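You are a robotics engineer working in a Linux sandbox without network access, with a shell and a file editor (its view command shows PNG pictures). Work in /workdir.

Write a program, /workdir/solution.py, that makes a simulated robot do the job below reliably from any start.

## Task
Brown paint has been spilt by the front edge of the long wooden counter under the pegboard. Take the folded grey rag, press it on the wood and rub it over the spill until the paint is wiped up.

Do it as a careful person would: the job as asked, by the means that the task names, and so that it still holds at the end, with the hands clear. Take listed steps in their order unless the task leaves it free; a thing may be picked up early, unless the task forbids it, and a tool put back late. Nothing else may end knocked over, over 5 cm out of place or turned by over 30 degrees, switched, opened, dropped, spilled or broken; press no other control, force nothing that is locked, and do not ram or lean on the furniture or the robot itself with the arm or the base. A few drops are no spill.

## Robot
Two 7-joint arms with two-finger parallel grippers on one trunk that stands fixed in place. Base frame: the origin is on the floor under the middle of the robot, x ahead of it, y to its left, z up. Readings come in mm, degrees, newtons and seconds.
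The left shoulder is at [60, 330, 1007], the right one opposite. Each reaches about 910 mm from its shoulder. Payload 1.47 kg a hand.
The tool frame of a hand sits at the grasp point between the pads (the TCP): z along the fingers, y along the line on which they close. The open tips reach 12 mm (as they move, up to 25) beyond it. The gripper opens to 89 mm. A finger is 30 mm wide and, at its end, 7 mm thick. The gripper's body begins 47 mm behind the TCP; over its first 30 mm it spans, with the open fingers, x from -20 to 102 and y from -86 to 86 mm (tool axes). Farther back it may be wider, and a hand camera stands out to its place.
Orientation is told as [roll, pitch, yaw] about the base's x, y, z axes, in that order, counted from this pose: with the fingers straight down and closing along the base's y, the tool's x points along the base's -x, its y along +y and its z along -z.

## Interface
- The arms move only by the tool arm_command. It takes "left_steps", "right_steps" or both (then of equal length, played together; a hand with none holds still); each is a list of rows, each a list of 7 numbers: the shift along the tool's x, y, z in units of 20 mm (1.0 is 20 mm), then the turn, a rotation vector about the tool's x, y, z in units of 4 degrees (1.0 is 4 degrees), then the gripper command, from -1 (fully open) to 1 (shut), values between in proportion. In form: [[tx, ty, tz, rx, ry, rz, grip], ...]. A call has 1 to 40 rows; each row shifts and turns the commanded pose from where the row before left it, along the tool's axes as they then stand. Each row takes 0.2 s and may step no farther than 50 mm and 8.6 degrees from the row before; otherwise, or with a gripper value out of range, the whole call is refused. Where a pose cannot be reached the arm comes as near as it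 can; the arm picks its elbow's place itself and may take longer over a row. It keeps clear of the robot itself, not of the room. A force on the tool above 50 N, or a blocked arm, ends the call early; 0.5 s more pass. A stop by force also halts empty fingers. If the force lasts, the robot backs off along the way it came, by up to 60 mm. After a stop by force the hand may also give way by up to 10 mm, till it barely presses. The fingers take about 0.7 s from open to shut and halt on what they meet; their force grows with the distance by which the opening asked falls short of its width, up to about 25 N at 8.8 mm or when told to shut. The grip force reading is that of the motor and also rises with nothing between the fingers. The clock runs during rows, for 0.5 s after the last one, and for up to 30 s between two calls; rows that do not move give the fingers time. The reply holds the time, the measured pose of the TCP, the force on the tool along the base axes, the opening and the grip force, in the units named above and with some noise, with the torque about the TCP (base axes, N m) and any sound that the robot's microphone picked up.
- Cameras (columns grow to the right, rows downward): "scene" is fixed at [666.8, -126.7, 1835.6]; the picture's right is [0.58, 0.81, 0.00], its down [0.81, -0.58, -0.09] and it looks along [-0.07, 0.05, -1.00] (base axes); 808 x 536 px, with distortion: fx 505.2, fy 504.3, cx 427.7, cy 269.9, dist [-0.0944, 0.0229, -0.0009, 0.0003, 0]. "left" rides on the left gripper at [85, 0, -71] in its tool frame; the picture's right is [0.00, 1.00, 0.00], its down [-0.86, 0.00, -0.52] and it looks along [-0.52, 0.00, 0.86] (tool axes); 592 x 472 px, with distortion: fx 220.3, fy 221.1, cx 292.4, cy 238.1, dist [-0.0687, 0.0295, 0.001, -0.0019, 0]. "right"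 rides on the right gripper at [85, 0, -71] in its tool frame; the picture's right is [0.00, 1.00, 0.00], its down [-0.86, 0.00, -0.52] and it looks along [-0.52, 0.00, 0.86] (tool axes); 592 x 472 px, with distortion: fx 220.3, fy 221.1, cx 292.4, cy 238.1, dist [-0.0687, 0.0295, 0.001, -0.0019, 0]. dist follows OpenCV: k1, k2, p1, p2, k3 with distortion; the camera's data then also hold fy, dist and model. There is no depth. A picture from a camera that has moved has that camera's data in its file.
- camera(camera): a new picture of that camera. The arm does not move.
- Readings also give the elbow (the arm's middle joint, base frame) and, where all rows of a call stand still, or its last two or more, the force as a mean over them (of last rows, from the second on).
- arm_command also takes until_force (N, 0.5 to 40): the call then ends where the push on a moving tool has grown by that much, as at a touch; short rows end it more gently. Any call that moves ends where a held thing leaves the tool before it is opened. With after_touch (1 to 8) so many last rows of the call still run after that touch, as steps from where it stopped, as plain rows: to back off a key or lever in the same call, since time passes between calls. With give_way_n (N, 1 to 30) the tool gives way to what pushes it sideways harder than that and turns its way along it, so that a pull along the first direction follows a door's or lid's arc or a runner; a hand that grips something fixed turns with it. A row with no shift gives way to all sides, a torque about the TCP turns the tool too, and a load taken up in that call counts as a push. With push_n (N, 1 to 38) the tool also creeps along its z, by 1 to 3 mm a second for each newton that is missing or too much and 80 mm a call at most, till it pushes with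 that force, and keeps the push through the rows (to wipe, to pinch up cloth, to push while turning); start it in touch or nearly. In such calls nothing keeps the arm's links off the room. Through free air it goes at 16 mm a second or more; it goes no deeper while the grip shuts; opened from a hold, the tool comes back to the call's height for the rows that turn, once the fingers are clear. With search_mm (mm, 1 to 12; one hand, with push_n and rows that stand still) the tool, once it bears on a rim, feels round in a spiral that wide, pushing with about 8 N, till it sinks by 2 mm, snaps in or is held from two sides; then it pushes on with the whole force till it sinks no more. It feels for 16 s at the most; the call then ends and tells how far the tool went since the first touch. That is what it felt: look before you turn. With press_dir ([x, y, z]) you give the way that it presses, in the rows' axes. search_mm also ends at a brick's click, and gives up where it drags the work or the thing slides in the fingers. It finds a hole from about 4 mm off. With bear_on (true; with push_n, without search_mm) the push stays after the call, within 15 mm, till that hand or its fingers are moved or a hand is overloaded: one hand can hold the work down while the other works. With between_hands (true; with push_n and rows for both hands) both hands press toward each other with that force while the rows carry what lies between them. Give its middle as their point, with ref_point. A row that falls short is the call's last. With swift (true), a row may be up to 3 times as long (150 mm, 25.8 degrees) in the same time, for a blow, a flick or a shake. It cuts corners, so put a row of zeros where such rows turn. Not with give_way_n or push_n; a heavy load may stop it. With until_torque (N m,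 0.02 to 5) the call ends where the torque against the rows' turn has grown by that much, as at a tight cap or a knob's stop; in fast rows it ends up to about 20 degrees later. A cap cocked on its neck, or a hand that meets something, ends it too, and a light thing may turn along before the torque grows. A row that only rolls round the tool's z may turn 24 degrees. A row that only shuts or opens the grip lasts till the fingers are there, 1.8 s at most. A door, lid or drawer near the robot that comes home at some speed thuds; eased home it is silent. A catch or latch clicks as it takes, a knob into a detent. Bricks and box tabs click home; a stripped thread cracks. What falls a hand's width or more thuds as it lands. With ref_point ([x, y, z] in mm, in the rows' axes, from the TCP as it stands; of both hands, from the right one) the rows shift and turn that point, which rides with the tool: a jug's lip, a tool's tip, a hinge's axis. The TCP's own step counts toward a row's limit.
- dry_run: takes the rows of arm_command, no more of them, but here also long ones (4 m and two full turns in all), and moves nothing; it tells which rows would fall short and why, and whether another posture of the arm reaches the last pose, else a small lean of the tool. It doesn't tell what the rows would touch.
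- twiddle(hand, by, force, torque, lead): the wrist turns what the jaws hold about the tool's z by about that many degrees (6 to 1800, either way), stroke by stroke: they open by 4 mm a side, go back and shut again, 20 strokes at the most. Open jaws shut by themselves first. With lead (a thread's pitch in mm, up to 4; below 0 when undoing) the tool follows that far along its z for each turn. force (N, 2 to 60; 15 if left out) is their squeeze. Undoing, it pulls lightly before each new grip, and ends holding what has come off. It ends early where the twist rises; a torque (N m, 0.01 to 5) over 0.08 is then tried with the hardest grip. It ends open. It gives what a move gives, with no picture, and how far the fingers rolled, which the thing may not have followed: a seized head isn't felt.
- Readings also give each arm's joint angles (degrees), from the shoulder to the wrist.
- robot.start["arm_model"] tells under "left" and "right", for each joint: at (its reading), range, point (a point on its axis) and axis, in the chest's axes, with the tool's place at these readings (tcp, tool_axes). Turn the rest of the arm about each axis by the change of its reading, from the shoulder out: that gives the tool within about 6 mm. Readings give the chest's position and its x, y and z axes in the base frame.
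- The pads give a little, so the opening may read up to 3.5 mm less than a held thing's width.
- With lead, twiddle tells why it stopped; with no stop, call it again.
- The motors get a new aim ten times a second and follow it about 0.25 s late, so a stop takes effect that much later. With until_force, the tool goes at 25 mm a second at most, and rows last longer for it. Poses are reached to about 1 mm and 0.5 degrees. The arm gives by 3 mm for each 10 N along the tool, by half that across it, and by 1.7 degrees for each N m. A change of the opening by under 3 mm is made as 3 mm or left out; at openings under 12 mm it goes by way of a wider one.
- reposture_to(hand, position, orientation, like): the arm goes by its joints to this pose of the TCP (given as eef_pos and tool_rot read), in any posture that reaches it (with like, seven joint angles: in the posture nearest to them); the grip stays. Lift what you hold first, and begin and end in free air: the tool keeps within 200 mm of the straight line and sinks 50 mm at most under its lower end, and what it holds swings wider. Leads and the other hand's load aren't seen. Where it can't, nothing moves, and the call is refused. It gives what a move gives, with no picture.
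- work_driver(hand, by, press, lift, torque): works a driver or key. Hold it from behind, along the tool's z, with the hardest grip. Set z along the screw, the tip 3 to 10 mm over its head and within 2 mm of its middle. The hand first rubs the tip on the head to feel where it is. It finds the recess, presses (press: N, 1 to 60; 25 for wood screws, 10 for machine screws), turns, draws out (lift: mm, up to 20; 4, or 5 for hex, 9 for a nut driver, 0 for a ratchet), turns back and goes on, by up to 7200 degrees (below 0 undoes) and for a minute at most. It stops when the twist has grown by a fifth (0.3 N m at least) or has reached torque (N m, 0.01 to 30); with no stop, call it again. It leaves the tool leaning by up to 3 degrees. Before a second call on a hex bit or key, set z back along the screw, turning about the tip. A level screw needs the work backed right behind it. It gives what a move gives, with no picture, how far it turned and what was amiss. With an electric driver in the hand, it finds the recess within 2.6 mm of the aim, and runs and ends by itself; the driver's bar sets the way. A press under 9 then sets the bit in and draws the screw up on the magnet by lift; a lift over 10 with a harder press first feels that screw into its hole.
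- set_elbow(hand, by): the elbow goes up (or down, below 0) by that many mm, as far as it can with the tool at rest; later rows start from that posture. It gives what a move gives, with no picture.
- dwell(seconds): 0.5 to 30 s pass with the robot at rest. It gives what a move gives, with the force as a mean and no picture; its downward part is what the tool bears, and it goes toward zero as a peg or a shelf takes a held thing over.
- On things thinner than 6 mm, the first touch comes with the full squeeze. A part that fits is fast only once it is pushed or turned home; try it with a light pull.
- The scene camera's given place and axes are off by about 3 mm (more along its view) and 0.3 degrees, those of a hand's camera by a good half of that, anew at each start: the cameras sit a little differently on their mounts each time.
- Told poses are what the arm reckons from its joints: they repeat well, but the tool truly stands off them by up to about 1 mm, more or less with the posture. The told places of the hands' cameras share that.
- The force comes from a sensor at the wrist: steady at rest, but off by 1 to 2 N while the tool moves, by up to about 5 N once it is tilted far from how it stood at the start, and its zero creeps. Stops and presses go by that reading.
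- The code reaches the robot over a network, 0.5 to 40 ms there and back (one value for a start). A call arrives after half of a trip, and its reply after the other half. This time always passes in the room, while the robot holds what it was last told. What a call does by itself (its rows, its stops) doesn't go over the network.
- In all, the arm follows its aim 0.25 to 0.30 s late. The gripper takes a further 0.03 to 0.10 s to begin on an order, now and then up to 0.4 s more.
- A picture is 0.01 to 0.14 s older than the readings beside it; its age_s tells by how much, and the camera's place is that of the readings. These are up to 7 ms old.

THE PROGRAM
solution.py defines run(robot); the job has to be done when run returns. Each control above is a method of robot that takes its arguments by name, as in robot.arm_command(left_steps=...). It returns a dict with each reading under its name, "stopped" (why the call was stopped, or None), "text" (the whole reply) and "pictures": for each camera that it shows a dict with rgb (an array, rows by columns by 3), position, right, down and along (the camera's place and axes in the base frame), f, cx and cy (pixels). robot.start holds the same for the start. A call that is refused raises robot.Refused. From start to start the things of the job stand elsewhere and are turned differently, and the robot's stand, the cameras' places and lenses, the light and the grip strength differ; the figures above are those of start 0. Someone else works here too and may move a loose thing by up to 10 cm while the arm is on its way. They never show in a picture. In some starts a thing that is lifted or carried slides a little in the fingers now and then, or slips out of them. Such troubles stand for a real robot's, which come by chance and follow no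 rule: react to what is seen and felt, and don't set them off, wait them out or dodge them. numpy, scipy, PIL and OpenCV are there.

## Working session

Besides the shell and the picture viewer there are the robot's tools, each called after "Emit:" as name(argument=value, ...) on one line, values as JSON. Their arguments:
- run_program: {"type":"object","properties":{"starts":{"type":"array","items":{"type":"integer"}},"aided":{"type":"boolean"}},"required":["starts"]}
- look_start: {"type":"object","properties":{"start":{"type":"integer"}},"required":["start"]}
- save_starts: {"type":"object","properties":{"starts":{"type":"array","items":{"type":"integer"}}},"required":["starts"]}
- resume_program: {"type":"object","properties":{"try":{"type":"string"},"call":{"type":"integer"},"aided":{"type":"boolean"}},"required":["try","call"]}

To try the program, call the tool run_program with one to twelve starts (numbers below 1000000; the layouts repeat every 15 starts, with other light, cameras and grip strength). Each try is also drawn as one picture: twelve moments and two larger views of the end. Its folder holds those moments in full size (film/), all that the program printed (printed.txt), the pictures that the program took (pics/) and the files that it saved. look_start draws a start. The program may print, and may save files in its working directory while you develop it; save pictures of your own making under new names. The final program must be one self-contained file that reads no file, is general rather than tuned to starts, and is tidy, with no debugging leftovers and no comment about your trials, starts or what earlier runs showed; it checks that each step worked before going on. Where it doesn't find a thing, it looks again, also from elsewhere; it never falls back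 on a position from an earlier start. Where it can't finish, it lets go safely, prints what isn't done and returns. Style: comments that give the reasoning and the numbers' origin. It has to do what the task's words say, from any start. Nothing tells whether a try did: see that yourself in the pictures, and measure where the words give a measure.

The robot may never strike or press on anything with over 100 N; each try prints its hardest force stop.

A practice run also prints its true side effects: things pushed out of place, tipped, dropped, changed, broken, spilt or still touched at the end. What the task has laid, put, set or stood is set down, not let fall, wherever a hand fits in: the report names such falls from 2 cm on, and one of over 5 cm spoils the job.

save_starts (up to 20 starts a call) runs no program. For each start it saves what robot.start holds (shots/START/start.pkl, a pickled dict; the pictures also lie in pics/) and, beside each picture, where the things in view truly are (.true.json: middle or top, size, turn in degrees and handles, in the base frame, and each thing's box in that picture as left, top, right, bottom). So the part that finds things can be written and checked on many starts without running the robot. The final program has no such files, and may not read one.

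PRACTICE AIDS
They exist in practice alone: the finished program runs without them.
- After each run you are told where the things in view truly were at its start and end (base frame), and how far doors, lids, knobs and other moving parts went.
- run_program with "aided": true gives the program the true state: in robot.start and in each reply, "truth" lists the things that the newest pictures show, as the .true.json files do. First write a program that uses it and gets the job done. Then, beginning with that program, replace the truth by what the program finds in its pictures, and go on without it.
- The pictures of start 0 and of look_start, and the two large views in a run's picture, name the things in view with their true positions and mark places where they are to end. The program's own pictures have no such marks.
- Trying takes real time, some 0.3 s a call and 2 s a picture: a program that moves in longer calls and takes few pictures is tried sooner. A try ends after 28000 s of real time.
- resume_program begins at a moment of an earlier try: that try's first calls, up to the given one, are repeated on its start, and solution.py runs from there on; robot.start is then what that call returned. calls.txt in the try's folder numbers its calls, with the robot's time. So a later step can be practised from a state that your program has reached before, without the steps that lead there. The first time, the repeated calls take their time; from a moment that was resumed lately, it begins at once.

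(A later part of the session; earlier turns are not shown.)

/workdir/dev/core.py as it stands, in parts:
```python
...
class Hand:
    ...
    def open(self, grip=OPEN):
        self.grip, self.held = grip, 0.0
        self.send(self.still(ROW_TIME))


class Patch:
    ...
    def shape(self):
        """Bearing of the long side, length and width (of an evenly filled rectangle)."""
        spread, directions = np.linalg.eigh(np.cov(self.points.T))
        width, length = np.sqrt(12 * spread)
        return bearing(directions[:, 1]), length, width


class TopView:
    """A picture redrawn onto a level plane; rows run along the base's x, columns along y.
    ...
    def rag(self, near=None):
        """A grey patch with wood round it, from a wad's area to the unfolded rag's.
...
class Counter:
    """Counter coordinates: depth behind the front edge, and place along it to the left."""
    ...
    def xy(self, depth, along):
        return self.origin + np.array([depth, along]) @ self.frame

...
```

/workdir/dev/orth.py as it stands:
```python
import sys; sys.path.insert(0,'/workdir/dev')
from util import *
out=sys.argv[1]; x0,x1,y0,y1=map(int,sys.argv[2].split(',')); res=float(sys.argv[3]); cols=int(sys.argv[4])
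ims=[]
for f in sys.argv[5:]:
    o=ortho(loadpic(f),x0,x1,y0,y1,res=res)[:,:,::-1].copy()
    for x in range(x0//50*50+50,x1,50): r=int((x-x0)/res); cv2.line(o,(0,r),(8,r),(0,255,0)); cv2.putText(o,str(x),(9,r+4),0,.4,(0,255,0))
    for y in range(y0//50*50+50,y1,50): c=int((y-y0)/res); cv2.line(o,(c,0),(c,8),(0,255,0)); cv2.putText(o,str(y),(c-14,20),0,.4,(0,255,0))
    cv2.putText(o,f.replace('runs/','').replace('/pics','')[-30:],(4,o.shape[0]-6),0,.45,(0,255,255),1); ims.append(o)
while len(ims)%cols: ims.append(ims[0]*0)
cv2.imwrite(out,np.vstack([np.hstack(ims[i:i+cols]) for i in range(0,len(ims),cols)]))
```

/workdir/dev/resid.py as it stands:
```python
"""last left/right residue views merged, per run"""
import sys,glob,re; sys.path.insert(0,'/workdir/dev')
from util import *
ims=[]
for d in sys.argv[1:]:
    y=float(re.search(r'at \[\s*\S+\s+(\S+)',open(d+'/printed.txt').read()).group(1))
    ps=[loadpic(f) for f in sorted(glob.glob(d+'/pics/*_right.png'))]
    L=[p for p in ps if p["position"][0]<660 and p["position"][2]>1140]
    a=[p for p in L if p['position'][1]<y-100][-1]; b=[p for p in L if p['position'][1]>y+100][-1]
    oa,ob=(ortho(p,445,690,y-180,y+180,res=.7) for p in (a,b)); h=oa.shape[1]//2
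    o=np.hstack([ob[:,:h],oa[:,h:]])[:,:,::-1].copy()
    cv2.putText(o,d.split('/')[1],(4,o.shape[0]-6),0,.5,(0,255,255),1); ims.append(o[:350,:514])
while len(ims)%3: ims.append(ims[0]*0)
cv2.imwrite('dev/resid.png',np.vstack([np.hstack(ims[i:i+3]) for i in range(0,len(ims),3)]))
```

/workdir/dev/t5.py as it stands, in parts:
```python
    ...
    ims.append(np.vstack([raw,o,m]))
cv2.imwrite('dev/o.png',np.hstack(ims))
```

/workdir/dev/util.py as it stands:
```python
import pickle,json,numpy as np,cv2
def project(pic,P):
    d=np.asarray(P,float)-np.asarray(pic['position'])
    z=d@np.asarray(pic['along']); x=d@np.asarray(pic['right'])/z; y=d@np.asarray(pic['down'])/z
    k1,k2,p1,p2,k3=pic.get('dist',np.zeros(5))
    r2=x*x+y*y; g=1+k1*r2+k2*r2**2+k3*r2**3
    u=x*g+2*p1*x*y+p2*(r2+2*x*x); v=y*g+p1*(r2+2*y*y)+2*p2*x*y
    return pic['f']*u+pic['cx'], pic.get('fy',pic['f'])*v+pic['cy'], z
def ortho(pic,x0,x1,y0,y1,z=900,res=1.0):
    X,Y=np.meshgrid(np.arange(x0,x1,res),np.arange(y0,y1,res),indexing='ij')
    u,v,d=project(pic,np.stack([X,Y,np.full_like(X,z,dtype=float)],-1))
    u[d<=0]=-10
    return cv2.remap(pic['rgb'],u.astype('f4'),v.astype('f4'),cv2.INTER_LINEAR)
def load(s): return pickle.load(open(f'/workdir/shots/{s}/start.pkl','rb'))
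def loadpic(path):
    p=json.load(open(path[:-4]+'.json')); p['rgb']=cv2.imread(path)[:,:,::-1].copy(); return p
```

Emit:
run_program(starts=[100,104,105,107,112,113,115,116], aided=true)

```text
start 100: the program ran to its end; ended at 288 s after 131 calls; force stops 0; side effects: none; picture: runs/016_start100/film.png
truly, at the start (base frame, mm): grey rag middle [901.0, -91.0, 906.0], its own corners [[962.0, 31.0, 903.0], [958.0, 30.0, 909.0], [955.0, -210.0, 909.0], [959.0, -210.0, 903.0]], 53% lying open; wire wheel middle [680.0, -320.0, 1050.0], turned to 0.0 degrees (shut 0.0, open 360.0); drill chuck middle [735.0, 300.0, 1224.0], turned to 0.0 degrees (shut 0.0, open 360.0); buffer switch middle [597.0, -470.0, 939.0], turned to -0.0 degrees (shut 0.0, open 50.0); drill quill middle [735.0, 300.0, 1303.0], slid to -0.0 (shut 0.0, open 66.0)
truly, at the end (base frame, mm): grey rag middle [694.0, -106.0, 924.0], its own corners [[706.0, -63.0, 903.0], [659.0, -59.0, 903.0], [744.0, -66.0, 904.0], [724.0, -73.0, 903.0]], 19% lying open; wire wheel middle [680.0, -320.0, 1050.0], turned to 0.0 degrees (shut 0.0, open 360.0); drill chuck middle [735.0, 300.0, 1224.0], turned to 0.0 degrees (shut 0.0, open 360.0); buffer switch middle [597.0, -470.0, 939.0], turned to -0.0 degrees (shut 0.0, open 50.0); drill quill middle [735.0, 300.0, 1303.0], slid to -0.0 (shut 0.0, open 66.0)
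truly, parts that move: wire wheel turns from 0 (shut) to 360 (open) degrees: 0 at the start, 0 to 0 on the way, 0 at the end; drill chuck turns from 0 (shut) to 360 (open) degrees: 0 at the start, 0 to 0 on the way, 0 at the end; buffer switch turns from 0 (shut) to 50 (open) degrees: -0 at the start, -0 to -0 on the way, -0 at the end; drill quill slides from 0 (shut) to 66 (open) mm: -0 at the start, -0 to -0 on the way, -0 at the end; sandpaper drawer slides from 0 (shut) to 340 (open) mm: -0 at the start, -0 to -0 on the way, -0 at the end; buffing drawer slides from 0 (shut) to 340 (open) mm: 0 at the start, 0 to 0 on the way, 0 at the end; drill feed lever turns from 0 (shut) to 120 (open) degrees: -0 at the start, -0 to -0 on the way, -0 at the end

start 104: the program ran to its end; ended at 153 s after 75 calls; force stops 0; side effects: none; picture: runs/016_start104/film.png
truly, at the start (base frame, mm): grey rag middle [901.0, -141.0, 906.0], its own corners [[962.0, -19.0, 903.0], [958.0, -20.0, 909.0], [955.0, -260.0, 909.0], [959.0, -260.0, 903.0]], 53% lying open; wire wheel middle [680.0, -370.0, 1050.0], turned to 0.0 degrees (shut 0.0, open 360.0); drill chuck middle [735.0, 250.0, 1224.0], turned to 0.0 degrees (shut 0.0, open 360.0); drill press switch middle [667.0, 250.0, 1384.0], turned to -0.0 degrees (shut 0.0, open 50.0); drill quill middle [735.0, 250.0, 1303.0], slid to -0.0 (shut 0.0, open 66.0)
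truly, at the end (base frame, mm): grey rag middle [700.0, -127.0, 912.0], its own corners [[763.0, -62.0, 908.0], [757.0, -60.0, 913.0], [759.0, -102.0, 903.0], [754.0, -68.0, 903.0]], 28% lying open; wire wheel middle [680.0, -370.0, 1050.0], turned to 0.0 degrees (shut 0.0, open 360.0); drill press switch middle [667.0, 250.0, 1384.0], turned to -0.0 degrees (shut 0.0, open 50.0); drill chuck middle [735.0, 250.0, 1224.0], turned to 0.0 degrees (shut 0.0, open 360.0); buffer switch middle [597.0, -520.0, 939.0], turned to -0.0 degrees (shut 0.0, open 50.0); drill quill middle [735.0, 250.0, 1303.0], slid to -0.0 (shut 0.0, open 66.0)
truly, parts that move: wire wheel turns from 0 (shut) to 360 (open) degrees: 0 at the start, 0 to 0 on the way, 0 at the end; drill chuck turns from 0 (shut) to 360 (open) degrees: 0 at the start, 0 to 0 on the way, 0 at the end; drill press switch turns from 0 (shut) to 50 (open) degrees: -0 at the start, -0 to -0 on the way, -0 at the end; drill quill slides from 0 (shut) to 66 (open) mm: -0 at the start, -0 to -0 on the way, -0 at the end; buffer switch turns from 0 (shut) to 50 (open) degrees: -0 at the start, -0 to -0 on the way, -0 at the end; sandpaper drawer slides from 0 (shut) to 340 (open) mm: -0 at the start, -0 to -0 on the way, -0 at the end; drill feed lever turns from 0 (shut) to 120 (open) degrees: -0 at the start, -0 to -0 on the way, -0 at the end; buffing drawer slides from 0 (shut) to 340 (open) mm: 0 at the start, 0 to 0 on the way, 0 at the end

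start 105: the program ran to its end; ended at 140 s after 68 calls; force stops 0; side effects: none; picture: runs/016_start105/film.png
truly, at the start (base frame, mm): grey rag middle [901.0, -141.0, 906.0], its own corners [[962.0, -19.0, 903.0], [958.0, -20.0, 909.0], [955.0, -260.0, 909.0], [959.0, -260.0, 903.0]], 53% lying open; wire wheel middle [680.0, -370.0, 1050.0], turned to 0.0 degrees (shut 0.0, open 360.0)
truly, at the end (base frame, mm): grey rag middle [702.0, -124.0, 914.0], its own corners [[763.0, -61.0, 906.0], [760.0, -65.0, 913.0], [765.0, -94.0, 903.0], [760.0, -71.0, 903.0]], 26% lying open; wire wheel middle [680.0, -370.0, 1050.0], turned to 0.0 degrees (shut 0.0, open 360.0); buffer switch middle [597.0, -520.0, 939.0], turned to -0.0 degrees (shut 0.0, open 50.0)
truly, parts that move: wire wheel turns from 0 (shut) to 360 (open) degrees: 0 at the start, 0 to 0 on the way, 0 at the end; buffer switch turns from 0 (shut) to 50 (open) degrees: -0 at the start, -0 to -0 on the way, -0 at the end; sandpaper drawer slides from 0 (shut) to 340 (open) mm: -0 at the start, -0 to -0 on the way, -0 at the end; drill feed lever turns from 0 (shut) to 120 (open) degrees: -0 at the start, -0 to -0 on the way, -0 at the end; buffing drawer slides from 0 (shut) to 340 (open) mm: 0 at the start, 0 to 0 on the way, 0 at the end

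start 107: the program ran to its end; ended at 153 s after 79 calls; force stops 0; side effects: none; picture: runs/016_start107/film.png
truly, at the start (base frame, mm): grey rag middle [901.0, -141.0, 906.0], its own corners [[962.0, -19.0, 903.0], [958.0, -20.0, 909.0], [955.0, -260.0, 909.0], [959.0, -260.0, 903.0]], 53% lying open; wire wheel middle [680.0, -370.0, 1050.0], turned to 0.0 degrees (shut 0.0, open 360.0); drill chuck middle [735.0, 250.0, 1224.0], turned to 0.0 degrees (shut 0.0, open 360.0); drill quill middle [735.0, 250.0, 1303.0], slid to -0.0 (shut 0.0, open 66.0)
truly, at the end (base frame, mm): grey rag middle [703.0, -160.0, 921.0], its own corners [[738.0, -165.0, 902.0], [751.0, -160.0, 903.0], [708.0, -210.0, 903.0], [720.0, -196.0, 903.0]], 23% lying open; wire wheel middle [680.0, -370.0, 1050.0], turned to 0.0 degrees (shut 0.0, open 360.0); drill chuck middle [735.0, 250.0, 1224.0], turned to 0.0 degrees (shut 0.0, open 360.0); drill quill middle [735.0, 250.0, 1303.0], slid to -0.0 (shut 0.0, open 66.0)
truly, parts that move: wire wheel turns from 0 (shut) to 360 (open) degrees: 0 at the start, 0 to 0 on the way, 0 at the end; drill chuck turns from 0 (shut) to 360 (open) degrees: 0 at the start, 0 to 0 on the way, 0 at the end; drill quill slides from 0 (shut) to 66 (open) mm: -0 at the start, -0 to -0 on the way, -0 at the end; buffer switch turns from 0 (shut) to 50 (open) degrees: -0 at the start, -0 to -0 on the way, -0 at the end; sandpaper drawer slides from 0 (shut) to 340 (open) mm: -0 at the start, -0 to -0 on the way, -0 at the end; buffing drawer slides from 0 (shut) to 340 (open) mm: 0 at the start, 0 to 0 on the way, 0 at the end; drill feed lever turns from 0 (shut) to 120 (open) degrees: -0 at the start, -0 to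 -0 on the way, -0 at the end

start 112: the program ran to its end; ended at 267 s after 130 calls; force stops 0; side effects: none; picture: runs/016_start112/film.png
truly, at the start (base frame, mm): grey rag middle [901.0, -141.0, 906.0], its own corners [[962.0, -19.0, 903.0], [958.0, -20.0, 909.0], [955.0, -260.0, 909.0], [959.0, -260.0, 903.0]], 53% lying open; wire wheel middle [680.0, -370.0, 1050.0], turned to 0.0 degrees (shut 0.0, open 360.0); buffer switch middle [597.0, -520.0, 939.0], turned to -0.0 degrees (shut 0.0, open 50.0); drill chuck middle [735.0, 250.0, 1224.0], turned to 0.0 degrees (shut 0.0, open 360.0); drill press switch middle [667.0, 250.0, 1384.0], turned to -0.0 degrees (shut 0.0, open 50.0); drill quill middle [735.0, 250.0, 1303.0], slid to -0.0 (shut 0.0, open 66.0)
truly, at the end (base frame, mm): grey rag middle [697.0, -150.0, 924.0], its own corners [[673.0, -163.0, 902.0], [715.0, -154.0, 902.0], [637.0, -185.0, 903.0], [666.0, -134.0, 903.0]], 22% lying open; wire wheel middle [680.0, -370.0, 1050.0], turned to 0.0 degrees (shut 0.0, open 360.0); drill press switch middle [667.0, 250.0, 1384.0], turned to -0.0 degrees (shut 0.0, open 50.0); drill chuck middle [735.0, 250.0, 1224.0], turned to 0.0 degrees (shut 0.0, open 360.0); drill quill middle [735.0, 250.0, 1303.0], slid to -0.0 (shut 0.0, open 66.0)
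truly, parts that move: wire wheel turns from 0 (shut) to 360 (open) degrees: 0 at the start, 0 to 0 on the way, 0 at the end; buffer switch turns from 0 (shut) to 50 (open) degrees: -0 at the start, -0 to -0 on the way, -0 at the end; drill chuck turns from 0 (shut) to 360 (open) degrees: 0 at the start, 0 to 0 on the way, 0 at the end; drill press switch turns from 0 (shut) to 50 (open) degrees: -0 at the start, -0 to -0 on the way, -0 at the end; drill quill slides from 0 (shut) to 66 (open) mm: -0 at the start, -0 to -0 on the way, -0 at the end; sandpaper drawer slides from 0 (shut) to 340 (open) mm: -0 at the start, -0 to -0 on the way, -0 at the end; drill feed lever turns from 0 (shut) to 120 (open) degrees: -0 at the start, -0 to -0 on the way, -0 at the end; buffing drawer slides from 0 (shut) to 340 (open) mm: 0 at the start, 0 to 0 on the way, 0 at the end

start 113: the program ran to its end; ended at 180 s after 83 calls; force stops 0; side effects: none; picture: runs/016_start113/film.png
truly, at the start (base frame, mm): grey rag middle [901.0, -141.0, 906.0], its own corners [[962.0, -19.0, 903.0], [958.0, -20.0, 909.0], [955.0, -260.0, 909.0], [959.0, -260.0, 903.0]], 53% lying open; wire wheel middle [680.0, -370.0, 1050.0], turned to 0.0 degrees (shut 0.0, open 360.0)
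truly, at the end (base frame, mm): grey rag middle [698.0, -160.0, 920.0], its own corners [[756.0, -156.0, 910.0], [754.0, -161.0, 903.0], [756.0, -167.0, 921.0], [749.0, -162.0, 914.0]], 19% lying open; wire wheel middle [680.0, -370.0, 1050.0], turned to 0.0 degrees (shut 0.0, open 360.0)
truly, parts that move: wire wheel turns from 0 (shut) to 360 (open) degrees: 0 at the start, 0 to 0 on the way, 0 at the end; buffer switch turns from 0 (shut) to 50 (open) degrees: -0 at the start, -0 to -0 on the way, -0 at the end; sandpaper drawer slides from 0 (shut) to 340 (open) mm: -0 at the start, -0 to -0 on the way, -0 at the end; buffing drawer slides from 0 (shut) to 340 (open) mm: 0 at the start, 0 to 0 on the way, 0 at the end; drill feed lever turns from 0 (shut) to 120 (open) degrees: -0 at the start, -0 to -0 on the way, -0 at the end

start 115: the program ran to its end; ended at 146 s after 73 calls; force stops 0; side effects: none; picture: runs/016_start115/film.png
truly, at the start (base frame, mm): grey rag middle [901.0, -91.0, 906.0], its own corners [[962.0, 31.0, 903.0], [958.0, 30.0, 909.0], [955.0, -210.0, 909.0], [959.0, -210.0, 903.0]], 53% lying open; wire wheel middle [680.0, -320.0, 1050.0], turned to 0.0 degrees (shut 0.0, open 360.0); drill chuck middle [735.0, 300.0, 1224.0], turned to 0.0 degrees (shut 0.0, open 360.0); drill press switch middle [667.0, 300.0, 1384.0], turned to -0.0 degrees (shut 0.0, open 50.0); drill quill middle [735.0, 300.0, 1303.0], slid to -0.0 (shut 0.0, open 66.0); buffer switch middle [597.0, -470.0, 939.0], turned to -0.0 degrees (shut 0.0, open 50.0)
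truly, at the end (base frame, mm): grey rag middle [702.0, -75.0, 913.0], its own corners [[773.0, -23.0, 908.0], [766.0, -27.0, 915.0], [764.0, -56.0, 903.0], [760.0, -20.0, 903.0]], 27% lying open; wire wheel middle [680.0, -320.0, 1050.0], turned to 0.0 degrees (shut 0.0, open 360.0); drill press switch middle [667.0, 300.0, 1384.0], turned to -0.0 degrees (shut 0.0, open 50.0); drill chuck middle [735.0, 300.0, 1224.0], turned to 0.0 degrees (shut 0.0, open 360.0); drill quill middle [735.0, 300.0, 1303.0], slid to -0.0 (shut 0.0, open 66.0)
truly, parts that move: wire wheel turns from 0 (shut) to 360 (open) degrees: 0 at the start, 0 to 0 on the way, 0 at the end; drill chuck turns from 0 (shut) to 360 (open) degrees: 0 at the start, 0 to 0 on the way, 0 at the end; drill press switch turns from 0 (shut) to 50 (open) degrees: -0 at the start, -0 to -0 on the way, -0 at the end; drill quill slides from 0 (shut) to 66 (open) mm: -0 at the start, -0 to -0 on the way, -0 at the end; buffer switch turns from 0 (shut) to 50 (open) degrees: -0 at the start, -0 to -0 on the way, -0 at the end; sandpaper drawer slides from 0 (shut) to 340 (open) mm: -0 at the start, -0 to -0 on the way, -0 at the end; buffing drawer slides from 0 (shut) to 340 (open) mm: 0 at the start, 0 to 0 on the way, 0 at the end; drill feed lever turns from 0 (shut) to 120 (open) degrees: -0 at the start, -0 to -0 on the way, -0 at the end

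start 116: the program ran to its end; ended at 149 s after 71 calls; force stops 0; side effects: none; picture: runs/016_start116/film.png
truly, at the start (base frame, mm): grey rag middle [901.0, -190.0, 906.0], its own corners [[962.0, -68.0, 903.0], [958.0, -69.0, 909.0], [955.0, -310.0, 909.0], [960.0, -309.0, 903.0]], 53% lying open; wire wheel middle [680.0, -420.0, 1050.0], turned to 0.0 degrees (shut 0.0, open 360.0)
truly, at the end (base frame, mm): grey rag middle [698.0, -215.0, 916.0], its own corners [[753.0, -222.0, 910.0], [754.0, -215.0, 913.0], [760.0, -231.0, 903.0], [759.0, -226.0, 906.0]], 24% lying open; wire wheel middle [680.0, -420.0, 1050.0], turned to 0.0 degrees (shut 0.0, open 360.0); buffer switch middle [597.0, -570.0, 939.0], turned to -0.0 degrees (shut 0.0, open 50.0); drill chuck middle [735.0, 200.0, 1224.0], turned to 0.0 degrees (shut 0.0, open 360.0); drill quill middle [735.0, 200.0, 1303.0], slid to -0.0 (shut 0.0, open 66.0)
truly, parts that move: wire wheel turns from 0 (shut) to 360 (open) degrees: 0 at the start, 0 to 0 on the way, 0 at the end; drill chuck turns from 0 (shut) to 360 (open) degrees: 0 at the start, 0 to 0 on the way, 0 at the end; drill quill slides from 0 (shut) to 66 (open) mm: -0 at the start, -0 to -0 on the way, -0 at the end; buffer switch turns from 0 (shut) to 50 (open) degrees: -0 at the start, -0 to -0 on the way, -0 at the end; sandpaper drawer slides from 0 (shut) to 340 (open) mm: -0 at the start, -0 to -0 on the way, -0 at the end; drill feed lever turns from 0 (shut) to 120 (open) degrees: -0 at the start, -0 to -0 on the way, -0 at the end; buffing drawer slides from 0 (shut) to 340 (open) mm: 0 at the start, 0 to 0 on the way, 0 at the end
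```

```bash
cd /workdir; for d in runs/016_*; do echo == $d; grep -v '^#' $d/printed.txt | grep -v '^ *$' | cut -c1-150; done; echo; grep -v '^ *$' runs/016_start112/printed.txt | cut -c1-125 | sed -n '22,75p'
```

```text
== runs/016_start100
PLAN ('drop', 'move<pinch', 2, 5)
Spill of 4250 mm2 at [570. -51. 901.], 63 mm from the edge.
HARNESS drops the rag
The rag has slipped in the fingers; it is taken anew.
After pass 1, 397 mm2 of paint show.
After pass 2, 169 mm2 of paint show.
After pass 3, 120 mm2 of paint show.
After pass 4, 110 mm2 of paint show.
After pass 5, 88 mm2 of paint show.
After pass 6, 76 mm2 of paint show.
After pass 7, 41 mm2 of paint show.
The wiping is not done: 41 mm2 of paint still show.
== runs/016_start104
PLAN ('shift', 'move<pinch', 1, ((0, 0), (30, 40), 0, 40))
Spill of 4294 mm2 at [568. -97. 902.], 63 mm from the edge.
HARNESS shifts the rag
HARNESS [700. -97.] [730. -57.] 10
After pass 1, 98 mm2 of paint show.
After pass 2, 0 mm2 of paint show.
The paint is wiped up and the rag lies on the counter.
== runs/016_start105
PLAN ('shift', 'move<draw_near', 1, ((-20, 0), (-90, 30), 0, 0))
Spill of 4236 mm2 at [ 571. -103.  900.], 64 mm from the edge.
HARNESS shifts the rag
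HARNESS [ 881. -141.] [ 791. -111.] 40
After pass 1, 119 mm2 of paint show.
After pass 2, 6 mm2 of paint show.
The paint is wiped up and the rag lies on the counter.
== runs/016_start107
PLAN ('drop', 'move<lay_down', 3, 3)
Spill of 4307 mm2 at [575. -99. 903.], 63 mm from the edge.
After pass 1, 196 mm2 of paint show.
After pass 2, 23 mm2 of paint show.
HARNESS drops the rag
The rag has slipped in the fingers; it is taken anew.
The paint is wiped up and the rag lies on the counter.
== runs/016_start112
PLAN ('drop', 'move<pinch', 2, 4)
Spill of 4287 mm2 at [ 571. -100.  901.], 62 mm from the edge.
HARNESS drops the rag
The rag has slipped in the fingers; it is taken anew.
After pass 1, 156 mm2 of paint show.
After pass 2, 91 mm2 of paint show.
After pass 3, 35 mm2 of paint show.
After pass 4, 23 mm2 of paint show.
After pass 5, 24 mm2 of paint show.
After pass 6, 22 mm2 of paint show.
After pass 7, 21 mm2 of paint show.
The wiping is not done: 21 mm2 of paint still show.
== runs/016_start113
PLAN ('drop', 'move<lift', 2, 4)
Spill of 4257 mm2 at [ 570. -102.  899.], 63 mm from the edge.
After pass 1, 61 mm2 of paint show.
HARNESS drops the rag
The rag has slipped in the fingers; it is taken anew.
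After pass 2, 0 mm2 of paint show.
The paint is wiped up and the rag lies on the counter.
== runs/016_start115
PLAN ('shift', 'move<draw_near', 1, ((-42, -10), (0, 90), 0, 0))
Spill of 4230 mm2 at [571. -51. 902.], 63 mm from the edge.
HARNESS shifts the rag
HARNESS [ 859. -101.] [859. -11.] 48
After pass 1, 31 mm2 of paint show.
After pass 2, 0 mm2 of paint show.
The paint is wiped up and the rag lies on the counter.
== runs/016_start116
PLAN ('drop', 'move<look_for_paint', 1, 4)
Spill of 4271 mm2 at [ 574. -150.  902.], 64 mm from the edge.
HARNESS drops the rag
The rag has slipped in the fingers; it is taken anew.
After pass 2, 0 mm2 of paint show.
The paint is wiped up and the rag lies on the counter.

#20 t=31 touch<pinch p=[699.0, -99.0, 920.0] r=[-0.0, 0.0, 179.0] F=[-0.1, -0.5, 2.3] w=88.7 el=[289.0, -222.0, 1163.0] stopp
#21 t=32 press<pinch p=[699.0, -99.0, 918.0] r=[-0.0, 0.0, 179.0] F=[-1.0, -0.9, 7.4] w=89.3 el=[288.0, -222.0, 1164.0] 
#22 t=36 press<pinch p=[701.0, -98.0, 931.0] r=[-1.0, 1.0, 179.0] F=[0.6, 0.5, 10.2] w=12.1 el=[289.0, -223.0, 1165.0] 
HARNESS drops the rag
#23 t=40 move<pinch p=[699.0, -99.0, 1026.0] r=[0.0, 7.0, 179.0] F=[0.1, -0.1, 0.0] w=0.0 el=[269.0, -228.0, 1192.0] slip (ha
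#24 t=41 move<pinch p=[699.0, -99.0, 1026.0] r=[0.0, 7.0, 179.0] F=[0.1, -0.2, 0.0] w=0.0 el=[269.0, -228.0, 1192.0] 
The rag has slipped in the fingers; it is taken anew.
#25 t=43 open<put_down p=[699.0, -99.0, 1026.0] r=[0.0, 7.0, 179.0] F=[0.1, -0.2, -0.1] w=58.0 el=[269.0, -228.0, 1192.0] 
#26 t=44 move<lift p=[699.0, -99.0, 1061.0] r=[-0.0, 10.0, -180.0] F=[0.1, -0.3, -0.3] w=58.0 el=[262.0, -231.0, 1202.0] 
#27 t=45 move<look_for_rag p=[658.0, -97.0, 1091.0] r=[0.0, 5.0, -180.0] F=[0.1, -0.2, -0.2] w=58.0 el=[255.0, -233.0, 1210.0
#28 camera right rag_view<look_for_rag<find_rag [705.0, -97.0, 920.0]
#29 t=48 move<pinch p=[700.0, -98.0, 972.0] r=[2.0, 0.0, -96.0] F=[0.2, -0.1, 0.2] w=88.7 el=[292.0, -241.0, 1170.0] 
#30 camera right rag_view<rag_has_stayed<pinch [705.0, -97.0, 920.0]
#31 t=51 touch<pinch p=[701.0, -96.0, 931.0] r=[0.0, 0.0, -96.0] F=[0.0, -0.1, 3.1] w=89.3 el=[297.0, -240.0, 1163.0] stopped
#32 t=52 press<pinch p=[701.0, -96.0, 928.0] r=[0.0, 0.0, -96.0] F=[0.2, 0.2, 5.9] w=89.9 el=[297.0, -240.0, 1163.0] 
#33 t=56 press<pinch p=[702.0, -96.0, 940.0] r=[1.0, 1.0, -96.0] F=[0.4, 0.3, 10.9] w=26.7 el=[297.0, -241.0, 1164.0] 
#34 t=58 move<pinch p=[699.0, -97.0, 1052.0] r=[9.0, 0.0, -96.0] F=[0.0, -0.3, 0.0] w=25.7 el=[274.0, -243.0, 1195.0] 
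#35 t=61 move<lay_down p=[569.0, -189.0, 1050.0] r=[0.0, 0.0, -180.0] F=[0.2, -0.3, -0.3] w=22.3 el=[154.0, -294.0, 1287.0] 
#36 t=68 touch<lay_down p=[570.0, -60.0, 945.0] r=[-0.0, 0.0, -180.0] F=[0.3, -0.4, 2.4] w=22.3 el=[192.0, -247.0, 1260.0] st
#37 t=70 touch<lay_down p=[570.0, -60.0, 945.0] r=[-0.0, 0.0, -180.0] F=[0.6, -0.3, 2.6] w=22.3 el=[192.0, -247.0, 1261.0] 
#38 t=78 press<rub p=[570.0, -78.0, 941.0] r=[-1.0, 1.0, -180.0] F=[0.0, 4.1, 11.7] w=22.3 el=[187.0, -255.0, 1266.0] 
#39 t=82 press<rub p=[570.0, -152.0, 941.0] r=[-1.0, 1.0, -180.0] F=[0.0, 4.3, 11.9] w=22.3 el=[171.0, -280.0, 1278.0] 
#40 t=84 move<lift p=[570.0, -156.0, 1051.0] r=[0.0, -1.0, -180.0] F=[0.1, -0.1, -0.5] w=22.3 el=[167.0, -284.0, 1281.0] 
#41 t=85 move<look_for_paint p=[554.0, -212.0, 1092.0] r=[0.0, -0.0, -180.0] F=[0.2, 0.0, -0.6] w=22.3 el=[142.0, -304.0, 129
#42 camera right look_for_paint<wipe [554.0, -215.0, 1068.0]
#43 t=87 move<look_for_paint p=[554.0, -100.0, 1092.0] r=[0.0, 0.0, -180.0] F=[0.2, -0.3, -0.1] w=22.3 el=[168.0, -273.0, 127
#44 camera right look_for_paint<wipe [554.0, -104.0, 1068.0]
#45 t=88 move<look_for_paint p=[552.0, 16.0, 1091.0] r=[-0.0, 0.0, -180.0] F=[0.1, -0.2, -0.3] w=22.3 el=[211.0, -219.0, 1238
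#46 camera right look_for_paint<wipe [553.0, 12.0, 1067.0]
After pass 1, 156 mm2 of paint show.
#47 t=90 move<lay_down p=[523.0, -63.0, 1051.0] r=[0.0, -0.0, -180.0] F=[0.0, -0.3, -0.4] w=22.3 el=[152.0, -273.0, 1284.0] 
#48 t=98 touch<lay_down p=[525.0, -188.0, 949.0] r=[-0.0, 0.0, -180.0] F=[0.5, 0.3, 2.1] w=22.3 el=[128.0, -306.0, 1296.0] st
#49 t=98 touch<lay_down p=[525.0, -188.0, 948.0] r=[-0.0, 0.0, -180.0] F=[0.4, -0.1, 2.5] w=22.3 el=[129.0, -306.0, 1296.0] 
#50 t=107 press<rub p=[561.0, -112.0, 942.0] r=[-1.0, 1.0, -180.0] F=[-0.3, 4.8, 11.6] w=22.9 el=[175.0, -276.0, 1276.0] 
#51 t=116 press<rub p=[631.0, 12.0, 942.0] r=[-0.0, 0.0, -180.0] F=[-4.8, 0.3, 12.3] w=22.3 el=[262.0, -207.0, 1188.0] 
#52 t=120 press<rub p=[634.0, -189.0, 942.0] r=[-1.0, 1.0, -180.0] F=[0.2, 4.4, 11.5] w=22.9 el=[220.0, -284.0, 1254.0] 
#53 t=122 move<lift p=[634.0, -192.0, 1052.0] r=[0.0, -1.0, 180.0] F=[-0.1, -0.1, -0.1] w=22.3 el=[224.0, -284.0, 1251.0] 
#54 t=124 move<look_for_paint p=[554.0, -212.0, 1091.0] r=[0.0, -0.0, -180.0] F=[-0.1, -0.1, -0.2] w=22.3 el=[141.0, -308.0, 
#55 camera right look_for_paint<wipe [553.0, -215.0, 1067.0]
#56 t=125 move<look_for_paint p=[554.0, -101.0, 1091.0] r=[0.0, -0.0, -180.0] F=[0.1, -0.2, -0.4] w=22.3 el=[172.0, -278.0, 1
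#57 camera right look_for_paint<wipe [553.0, -103.0, 1068.0]
#58 t=127 move<look_for_paint p=[554.0, 16.0, 1093.0] r=[-0.0, 0.0, 180.0] F=[0.2, -0.2, -0.1] w=22.3 el=[217.0, -225.0, 1237
#59 camera right look_for_paint<wipe [553.0, 13.0, 1069.0]
After pass 2, 91 mm2 of paint show.
#60 t=128 move<lay_down p=[613.0, -114.0, 1050.0] r=[-0.0, 0.0, -180.0] F=[0.0, 0.0, -0.3] w=22.3 el=[217.0, -270.0, 1253.0] 
#61 t=136 touch<lay_down p=[612.0, 16.0, 943.0] r=[0.0, -0.0, -180.0] F=[0.4, -0.7, 2.2] w=22.3 el=[254.0, -213.0, 1200.0] st
#62 t=137 touch<lay_down p=[612.0, 15.0, 943.0] r=[0.0, -0.0, -180.0] F=[1.1, 0.3, 2.3] w=22.3 el=[253.0, -214.0, 1201.0] 
#63 t=146 press<rub p=[641.0, -80.0, 940.0] r=[0.0, 0.0, -180.0] F=[-0.9, -4.3, 11.0] w=22.3 el=[251.0, -249.0, 1221.0] 
#64 t=148 press<rub p=[650.0, 14.0, 940.0] r=[0.0, 0.0, -180.0] F=[0.0, -4.7, 12.2] w=22.3 el=[282.0, -202.0, 1158.0] 
#65 t=150 move<lift p=[649.0, 16.0, 1051.0] r=[-0.0, 11.0, -180.0] F=[0.2, -0.3, -0.5] w=22.3 el=[250.0, -210.0, 1203.0] 
#66 t=153 move<look_for_paint p=[554.0, -212.0, 1091.0] r=[0.0, 1.0, -180.0] F=[-0.1, -0.2, -0.3] w=22.3 el=[138.0, -310.0, 1
#67 camera right look_for_paint<wipe [553.0, -215.0, 1067.0]
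#68 t=154 move<look_for_paint p=[554.0, -100.0, 1092.0] r=[-0.0, -0.0, -180.0] F=[0.3, -0.5, -0.7] w=22.3 el=[173.0, -279.0, 
#69 camera right look_for_paint<wipe [553.0, -103.0, 1068.0]
```

```bash
cd /workdir; for r in 014_start100 015_start100 016_start100 016_start112 015_start101 015_start102 015_start103 015_start106 015_start107 016_start107 016_start113 016_start116 014_start101 014_start102 014_start104 014_start105 014_start107; do echo == $r $(grep 'After pass' runs/$r/printed.txt | awk '{print $4}' | tr '\n' ' '); grep -A40 'HARNESS drops' runs/$r/printed.txt | grep -m2 'press<pinch' | tail -1 | cut -c1-110; done
cat > dev/t9.py <<'E'
import sys,glob,re; sys.path.insert(0,'dev')
from util import *; import core
C=core.Counter(900,np.array([463.,0]),np.array([1.,0]))
ims=[]
for r in sys.argv[1:]:
    L=open(f'runs/{r}/printed.txt').read().split('\n'); n=0; drop=False
    for l in L:
        if 'HARNESS drops' in l: drop=True
        if ' camera right' in l:
            n+=1
            if drop and 'look_for_rag' in l: xy=eval(l[l.index('['):])[:2]; break
    f=sorted(glob.glob(f'runs/{r}/pics/*_right.png'))[n]; p=loadpic(f)
    v=core.TopView(p,908,xy,300,2,True,C); g=v.rag(np.array(xy))
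    sh=np.round(g.shape()) if g else None
    print(r,f[-13:],sh,g and int(g.area))
    o=ortho(p,xy[0]-120,xy[0]+120,xy[1]-130,xy[1]+130,z=912,res=1)[:240,:260,::-1].copy()
    cv2.putText(o,r,(4,14),0,.45,(0,255,0),1); cv2.putText(o,str(sh),(4,232),0,.45,(0,255,255),1); ims.append(o)
while len(ims)%6: ims.append(ims[0]*0)
cv2.imwrite('dev/o.png',np.vstack([np.hstack(ims[i:i+6]) for i in range(0,len(ims),6)]))
E
python dev/t9.py 014_start100 015_start100 016_start100 016_start112 015_start101 015_start102 015_start103 015_start106 015_start107 016_start107 016_start113 016_start116 014_start101 014_start102 014_start104 014_start105 014_start107; python dev/resid.py runs/016_start100 runs/016_start112 runs/016_start107
```

```text
== 014_start100 1035 37 23 80 22 33 15
#33 t=57 press<pinch p=[694.0, -112.0, 937.0] r=[-0.0, 0.0, 180.0] F=[1.5, 0.2, 10.5] w=25.9 
== 015_start100
== 016_start100 397 169 120 110 88 76 41
#33 t=60 press<pinch p=[703.0, -77.0, 939.0] r=[-1.0, -0.0, 98.0] F=[1.1, 0.5, 10.5] w=22.8 el=[295.0, -215.0,
== 016_start112 156 91 35 23 24 22 21
#33 t=56 press<pinch p=[702.0, -96.0, 940.0] r=[1.0, 1.0, -96.0] F=[0.4, 0.3, 10.9] w=26.7 el=[297.0, -241.0, 
== 015_start101 511 43 5
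#34 t=57 press<pinch p=[627.0, -188.0, 936.0] r=[-1.0, 0.0, -179.0] F=[0.0, 2.5, 10.2] w=22.8 el=[218.0, -291.
== 015_start102 0 10
#35 t=61 press<pinch p=[557.0, -127.0, 940.0] r=[-1.0, 0.0, 112.0] F=[3.0, 1.2, 10.5] w=30.8 el=[157.0, -255.0
== 015_start103 1 0
#37 t=76 press<pinch p=[569.0, -64.0, 935.0] r=[-1.0, 0.0, 180.0] F=[1.5, 2.6, 9.8] w=20.8 el=[198.0, -263.0, 
== 015_start106 196
#57 t=128 press<pinch p=[553.0, 61.0, 937.0] r=[-0.0, 0.0, 180.0] F=[0.7, -1.8, 9.6] w=24.0 el=[224.0, -210.0,
== 015_start107 111 0 152 136 25 19 14
#60 t=129 press<pinch p=[638.0, -6.0, 936.0] r=[1.0, 1.0, 180.0] F=[0.6, -2.7, 9.7] w=22.8 el=[267.0, -221.0, 
== 016_start107 196 23
#61 t=126 press<pinch p=[551.0, -64.0, 938.0] r=[1.0, 0.0, -98.0] F=[0.2, 1.0, 10.4] w=21.2 el=[190.0, -277.0,
== 016_start113 61 0
#52 t=117 press<pinch p=[630.0, -207.0, 936.0] r=[-0.0, 1.0, -180.0] F=[0.7, 0.5, 10.3] w=23.6 el=[218.0, -296
== 016_start116 0
#40 t=86 press<pinch p=[557.0, -255.0, 934.0] r=[-1.0, 1.0, -180.0] F=[0.7, 3.5, 10.6] w=21.8 el=[150.0, -318.
== 014_start101 867 0 7
#34 t=56 press<pinch p=[615.0, -238.0, 937.0] r=[0.0, 1.0, 180.0] F=[2.0, -1.0, 9.5] w=23.2 
== 014_start102 65 120 100 76 15
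#35 t=60 press<pinch p=[564.0, -125.0, 944.0] r=[1.0, -0.0, -94.0] F=[2.6, 0.2, 10.1] w=29.6 
== 014_start104 102 0
#39 t=80 press<pinch p=[571.0, -150.0, 938.0] r=[1.0, 1.0, -106.0] F=[1.3, 0.4, 9.5] w=22.3 
== 014_start105 0
#40 t=83 press<pinch p=[532.0, -217.0, 935.0] r=[-0.0, 1.0, 180.0] F=[0.8, 0.5, 10.4] w=22.8 
== 014_start107 237 44 3
#59 t=131 press<pinch p=[558.0, -73.0, 940.0] r=[1.0, 0.0, -102.0] F=[2.0, -0.2, 9.9] w=20.4 
014_start100 036_right.png [-152.  129.  121.] 15704
015_start100 036_right.png [-173.  132.  107.] 14200
016_start100 036_right.png [-172.  131.  108.] 14192
016_start112 036_right.png [174. 137.  98.] 13560
015_start101 037_right.png [177. 130. 121.] 15620
015_start102 039_right.png [-158.  136.   88.] 12000
015_start103 043_right.png [ 71. 134. 126.] 16824
015_start106 069_right.png [-178.  128.  118.] 15228
015_start107 072_right.png [159. 130. 127.] 16644
016_start107 071_right.png [172. 135. 110.] 15068
016_start113 063_right.png [-176.  128.  122.] 15712
016_start116 046_right.png [138. 130. 126.] 16496
014_start101 037_right.png [-156.  132.  117.] 15488
014_start102 039_right.png [176. 131.  87.] 11564
014_start104 045_right.png [165. 135. 112.] 15332
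014_start105 046_right.png [102. 123. 116.] 14308
014_start107 072_right.png [168. 131. 109.] 14492
```

View /workdir/dev/o.png

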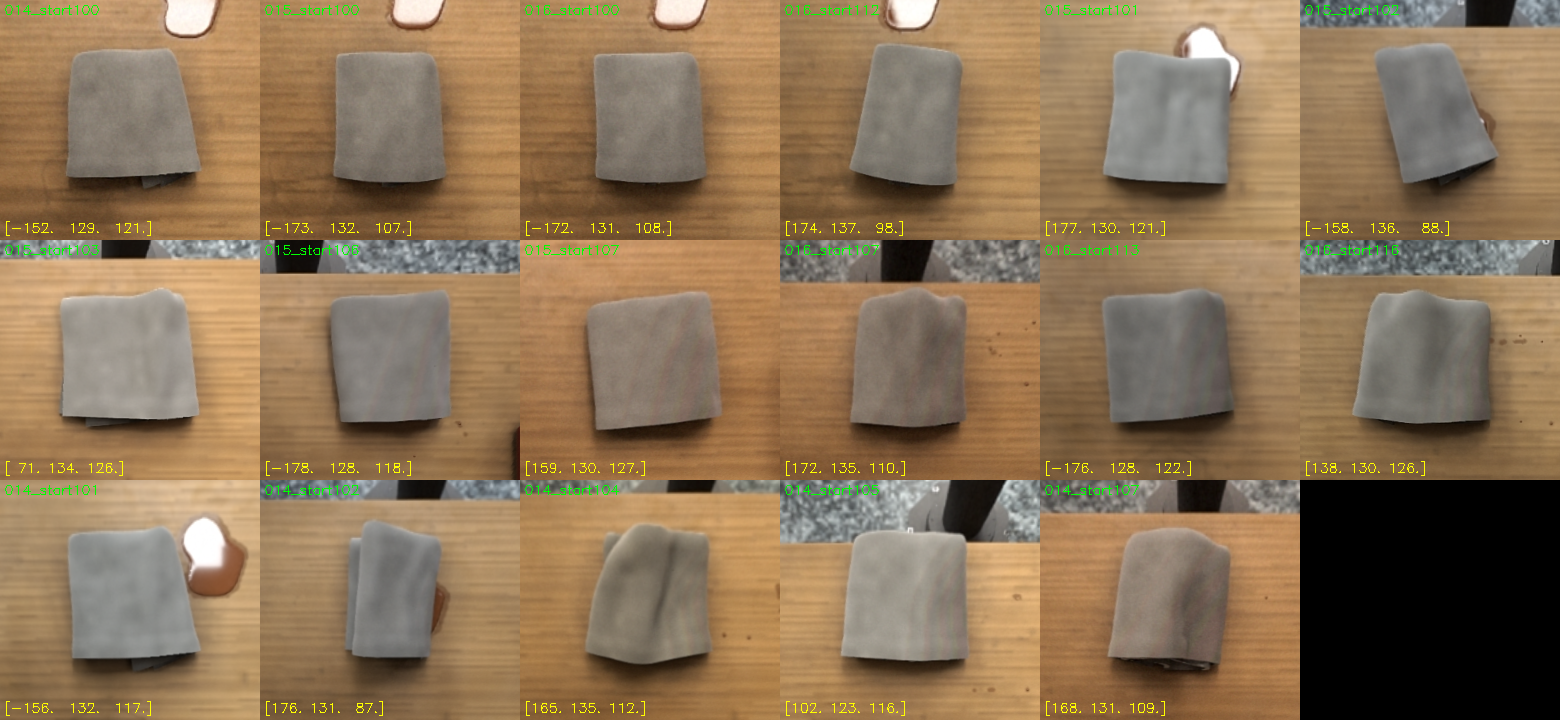

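View /workdir/dev/resid.png

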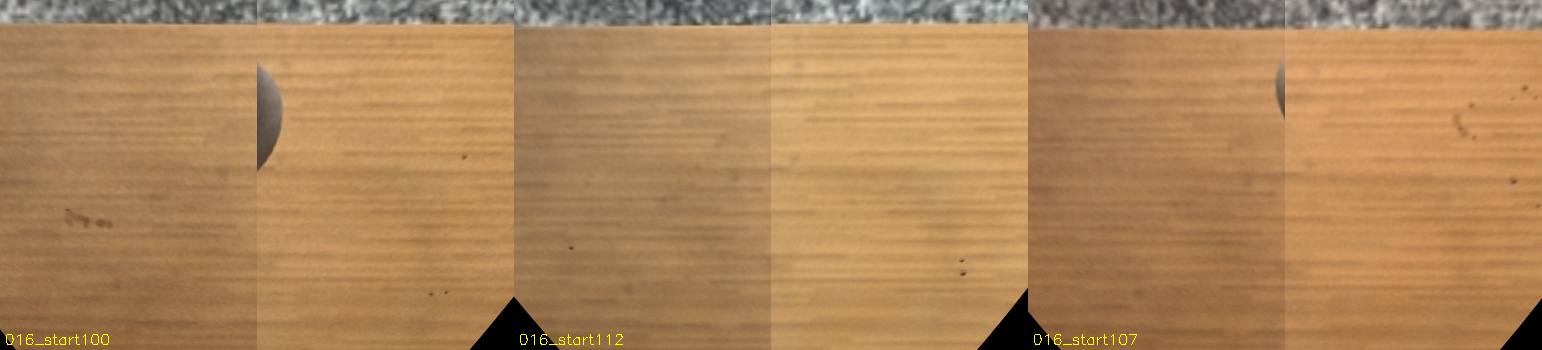

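```bash
cd /workdir; ls runs/016_start115/film; python dev/orth.py dev/o.png 400,1000,-500,450 1.3 2 runs/016_start105/pics/002_scene.png runs/016_start104/pics/002_scene.png; python - <<'E'
import json
for s in (104,102):
    t=json.load(open(f'/workdir/shots/{s}/pics/000_scene.true.json'))
    for x in t['things']: print(s,{k:v for k,v in x.items() if k in('name','centre','size','top')})
E
```

```text
00_0s.png
01_8s.png
02_19s.png
03_24s.png
04_36s.png
05_50s.png
06_70s.png
07_85s.png
08_99s.png
09_109s.png
10_125s.png
11_146s.png
104 {'name': 'grey rag', 'centre': [901.0, -141.0, 906.0]}
104 {'name': 'wire wheel', 'centre': [680.0, -370.0, 1050.0]}
104 {'name': 'drill chuck', 'centre': [735.0, 250.0, 1224.0]}
104 {'name': 'drill press switch', 'centre': [667.0, 250.0, 1384.0]}
104 {'name': 'drill quill', 'centre': [735.0, 250.0, 1303.0]}
102 {'name': 'grey rag', 'centre': [901.0, -141.0, 906.0]}
102 {'name': 'wire wheel', 'centre': [680.0, -370.0, 1050.0]}
102 {'name': 'drill chuck', 'centre': [735.0, 250.0, 1224.0]}
102 {'name': 'drill quill', 'centre': [735.0, 250.0, 1303.0]}
102 {'name': 'drill press switch', 'centre': [667.0, 250.0, 1384.0]}
102 {'name': 'buffer switch', 'centre': [597.0, -520.0, 939.0]}
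102 {'name': 'drill feed lever', 'centre': [752.0, 165.0, 1441.0]}
```

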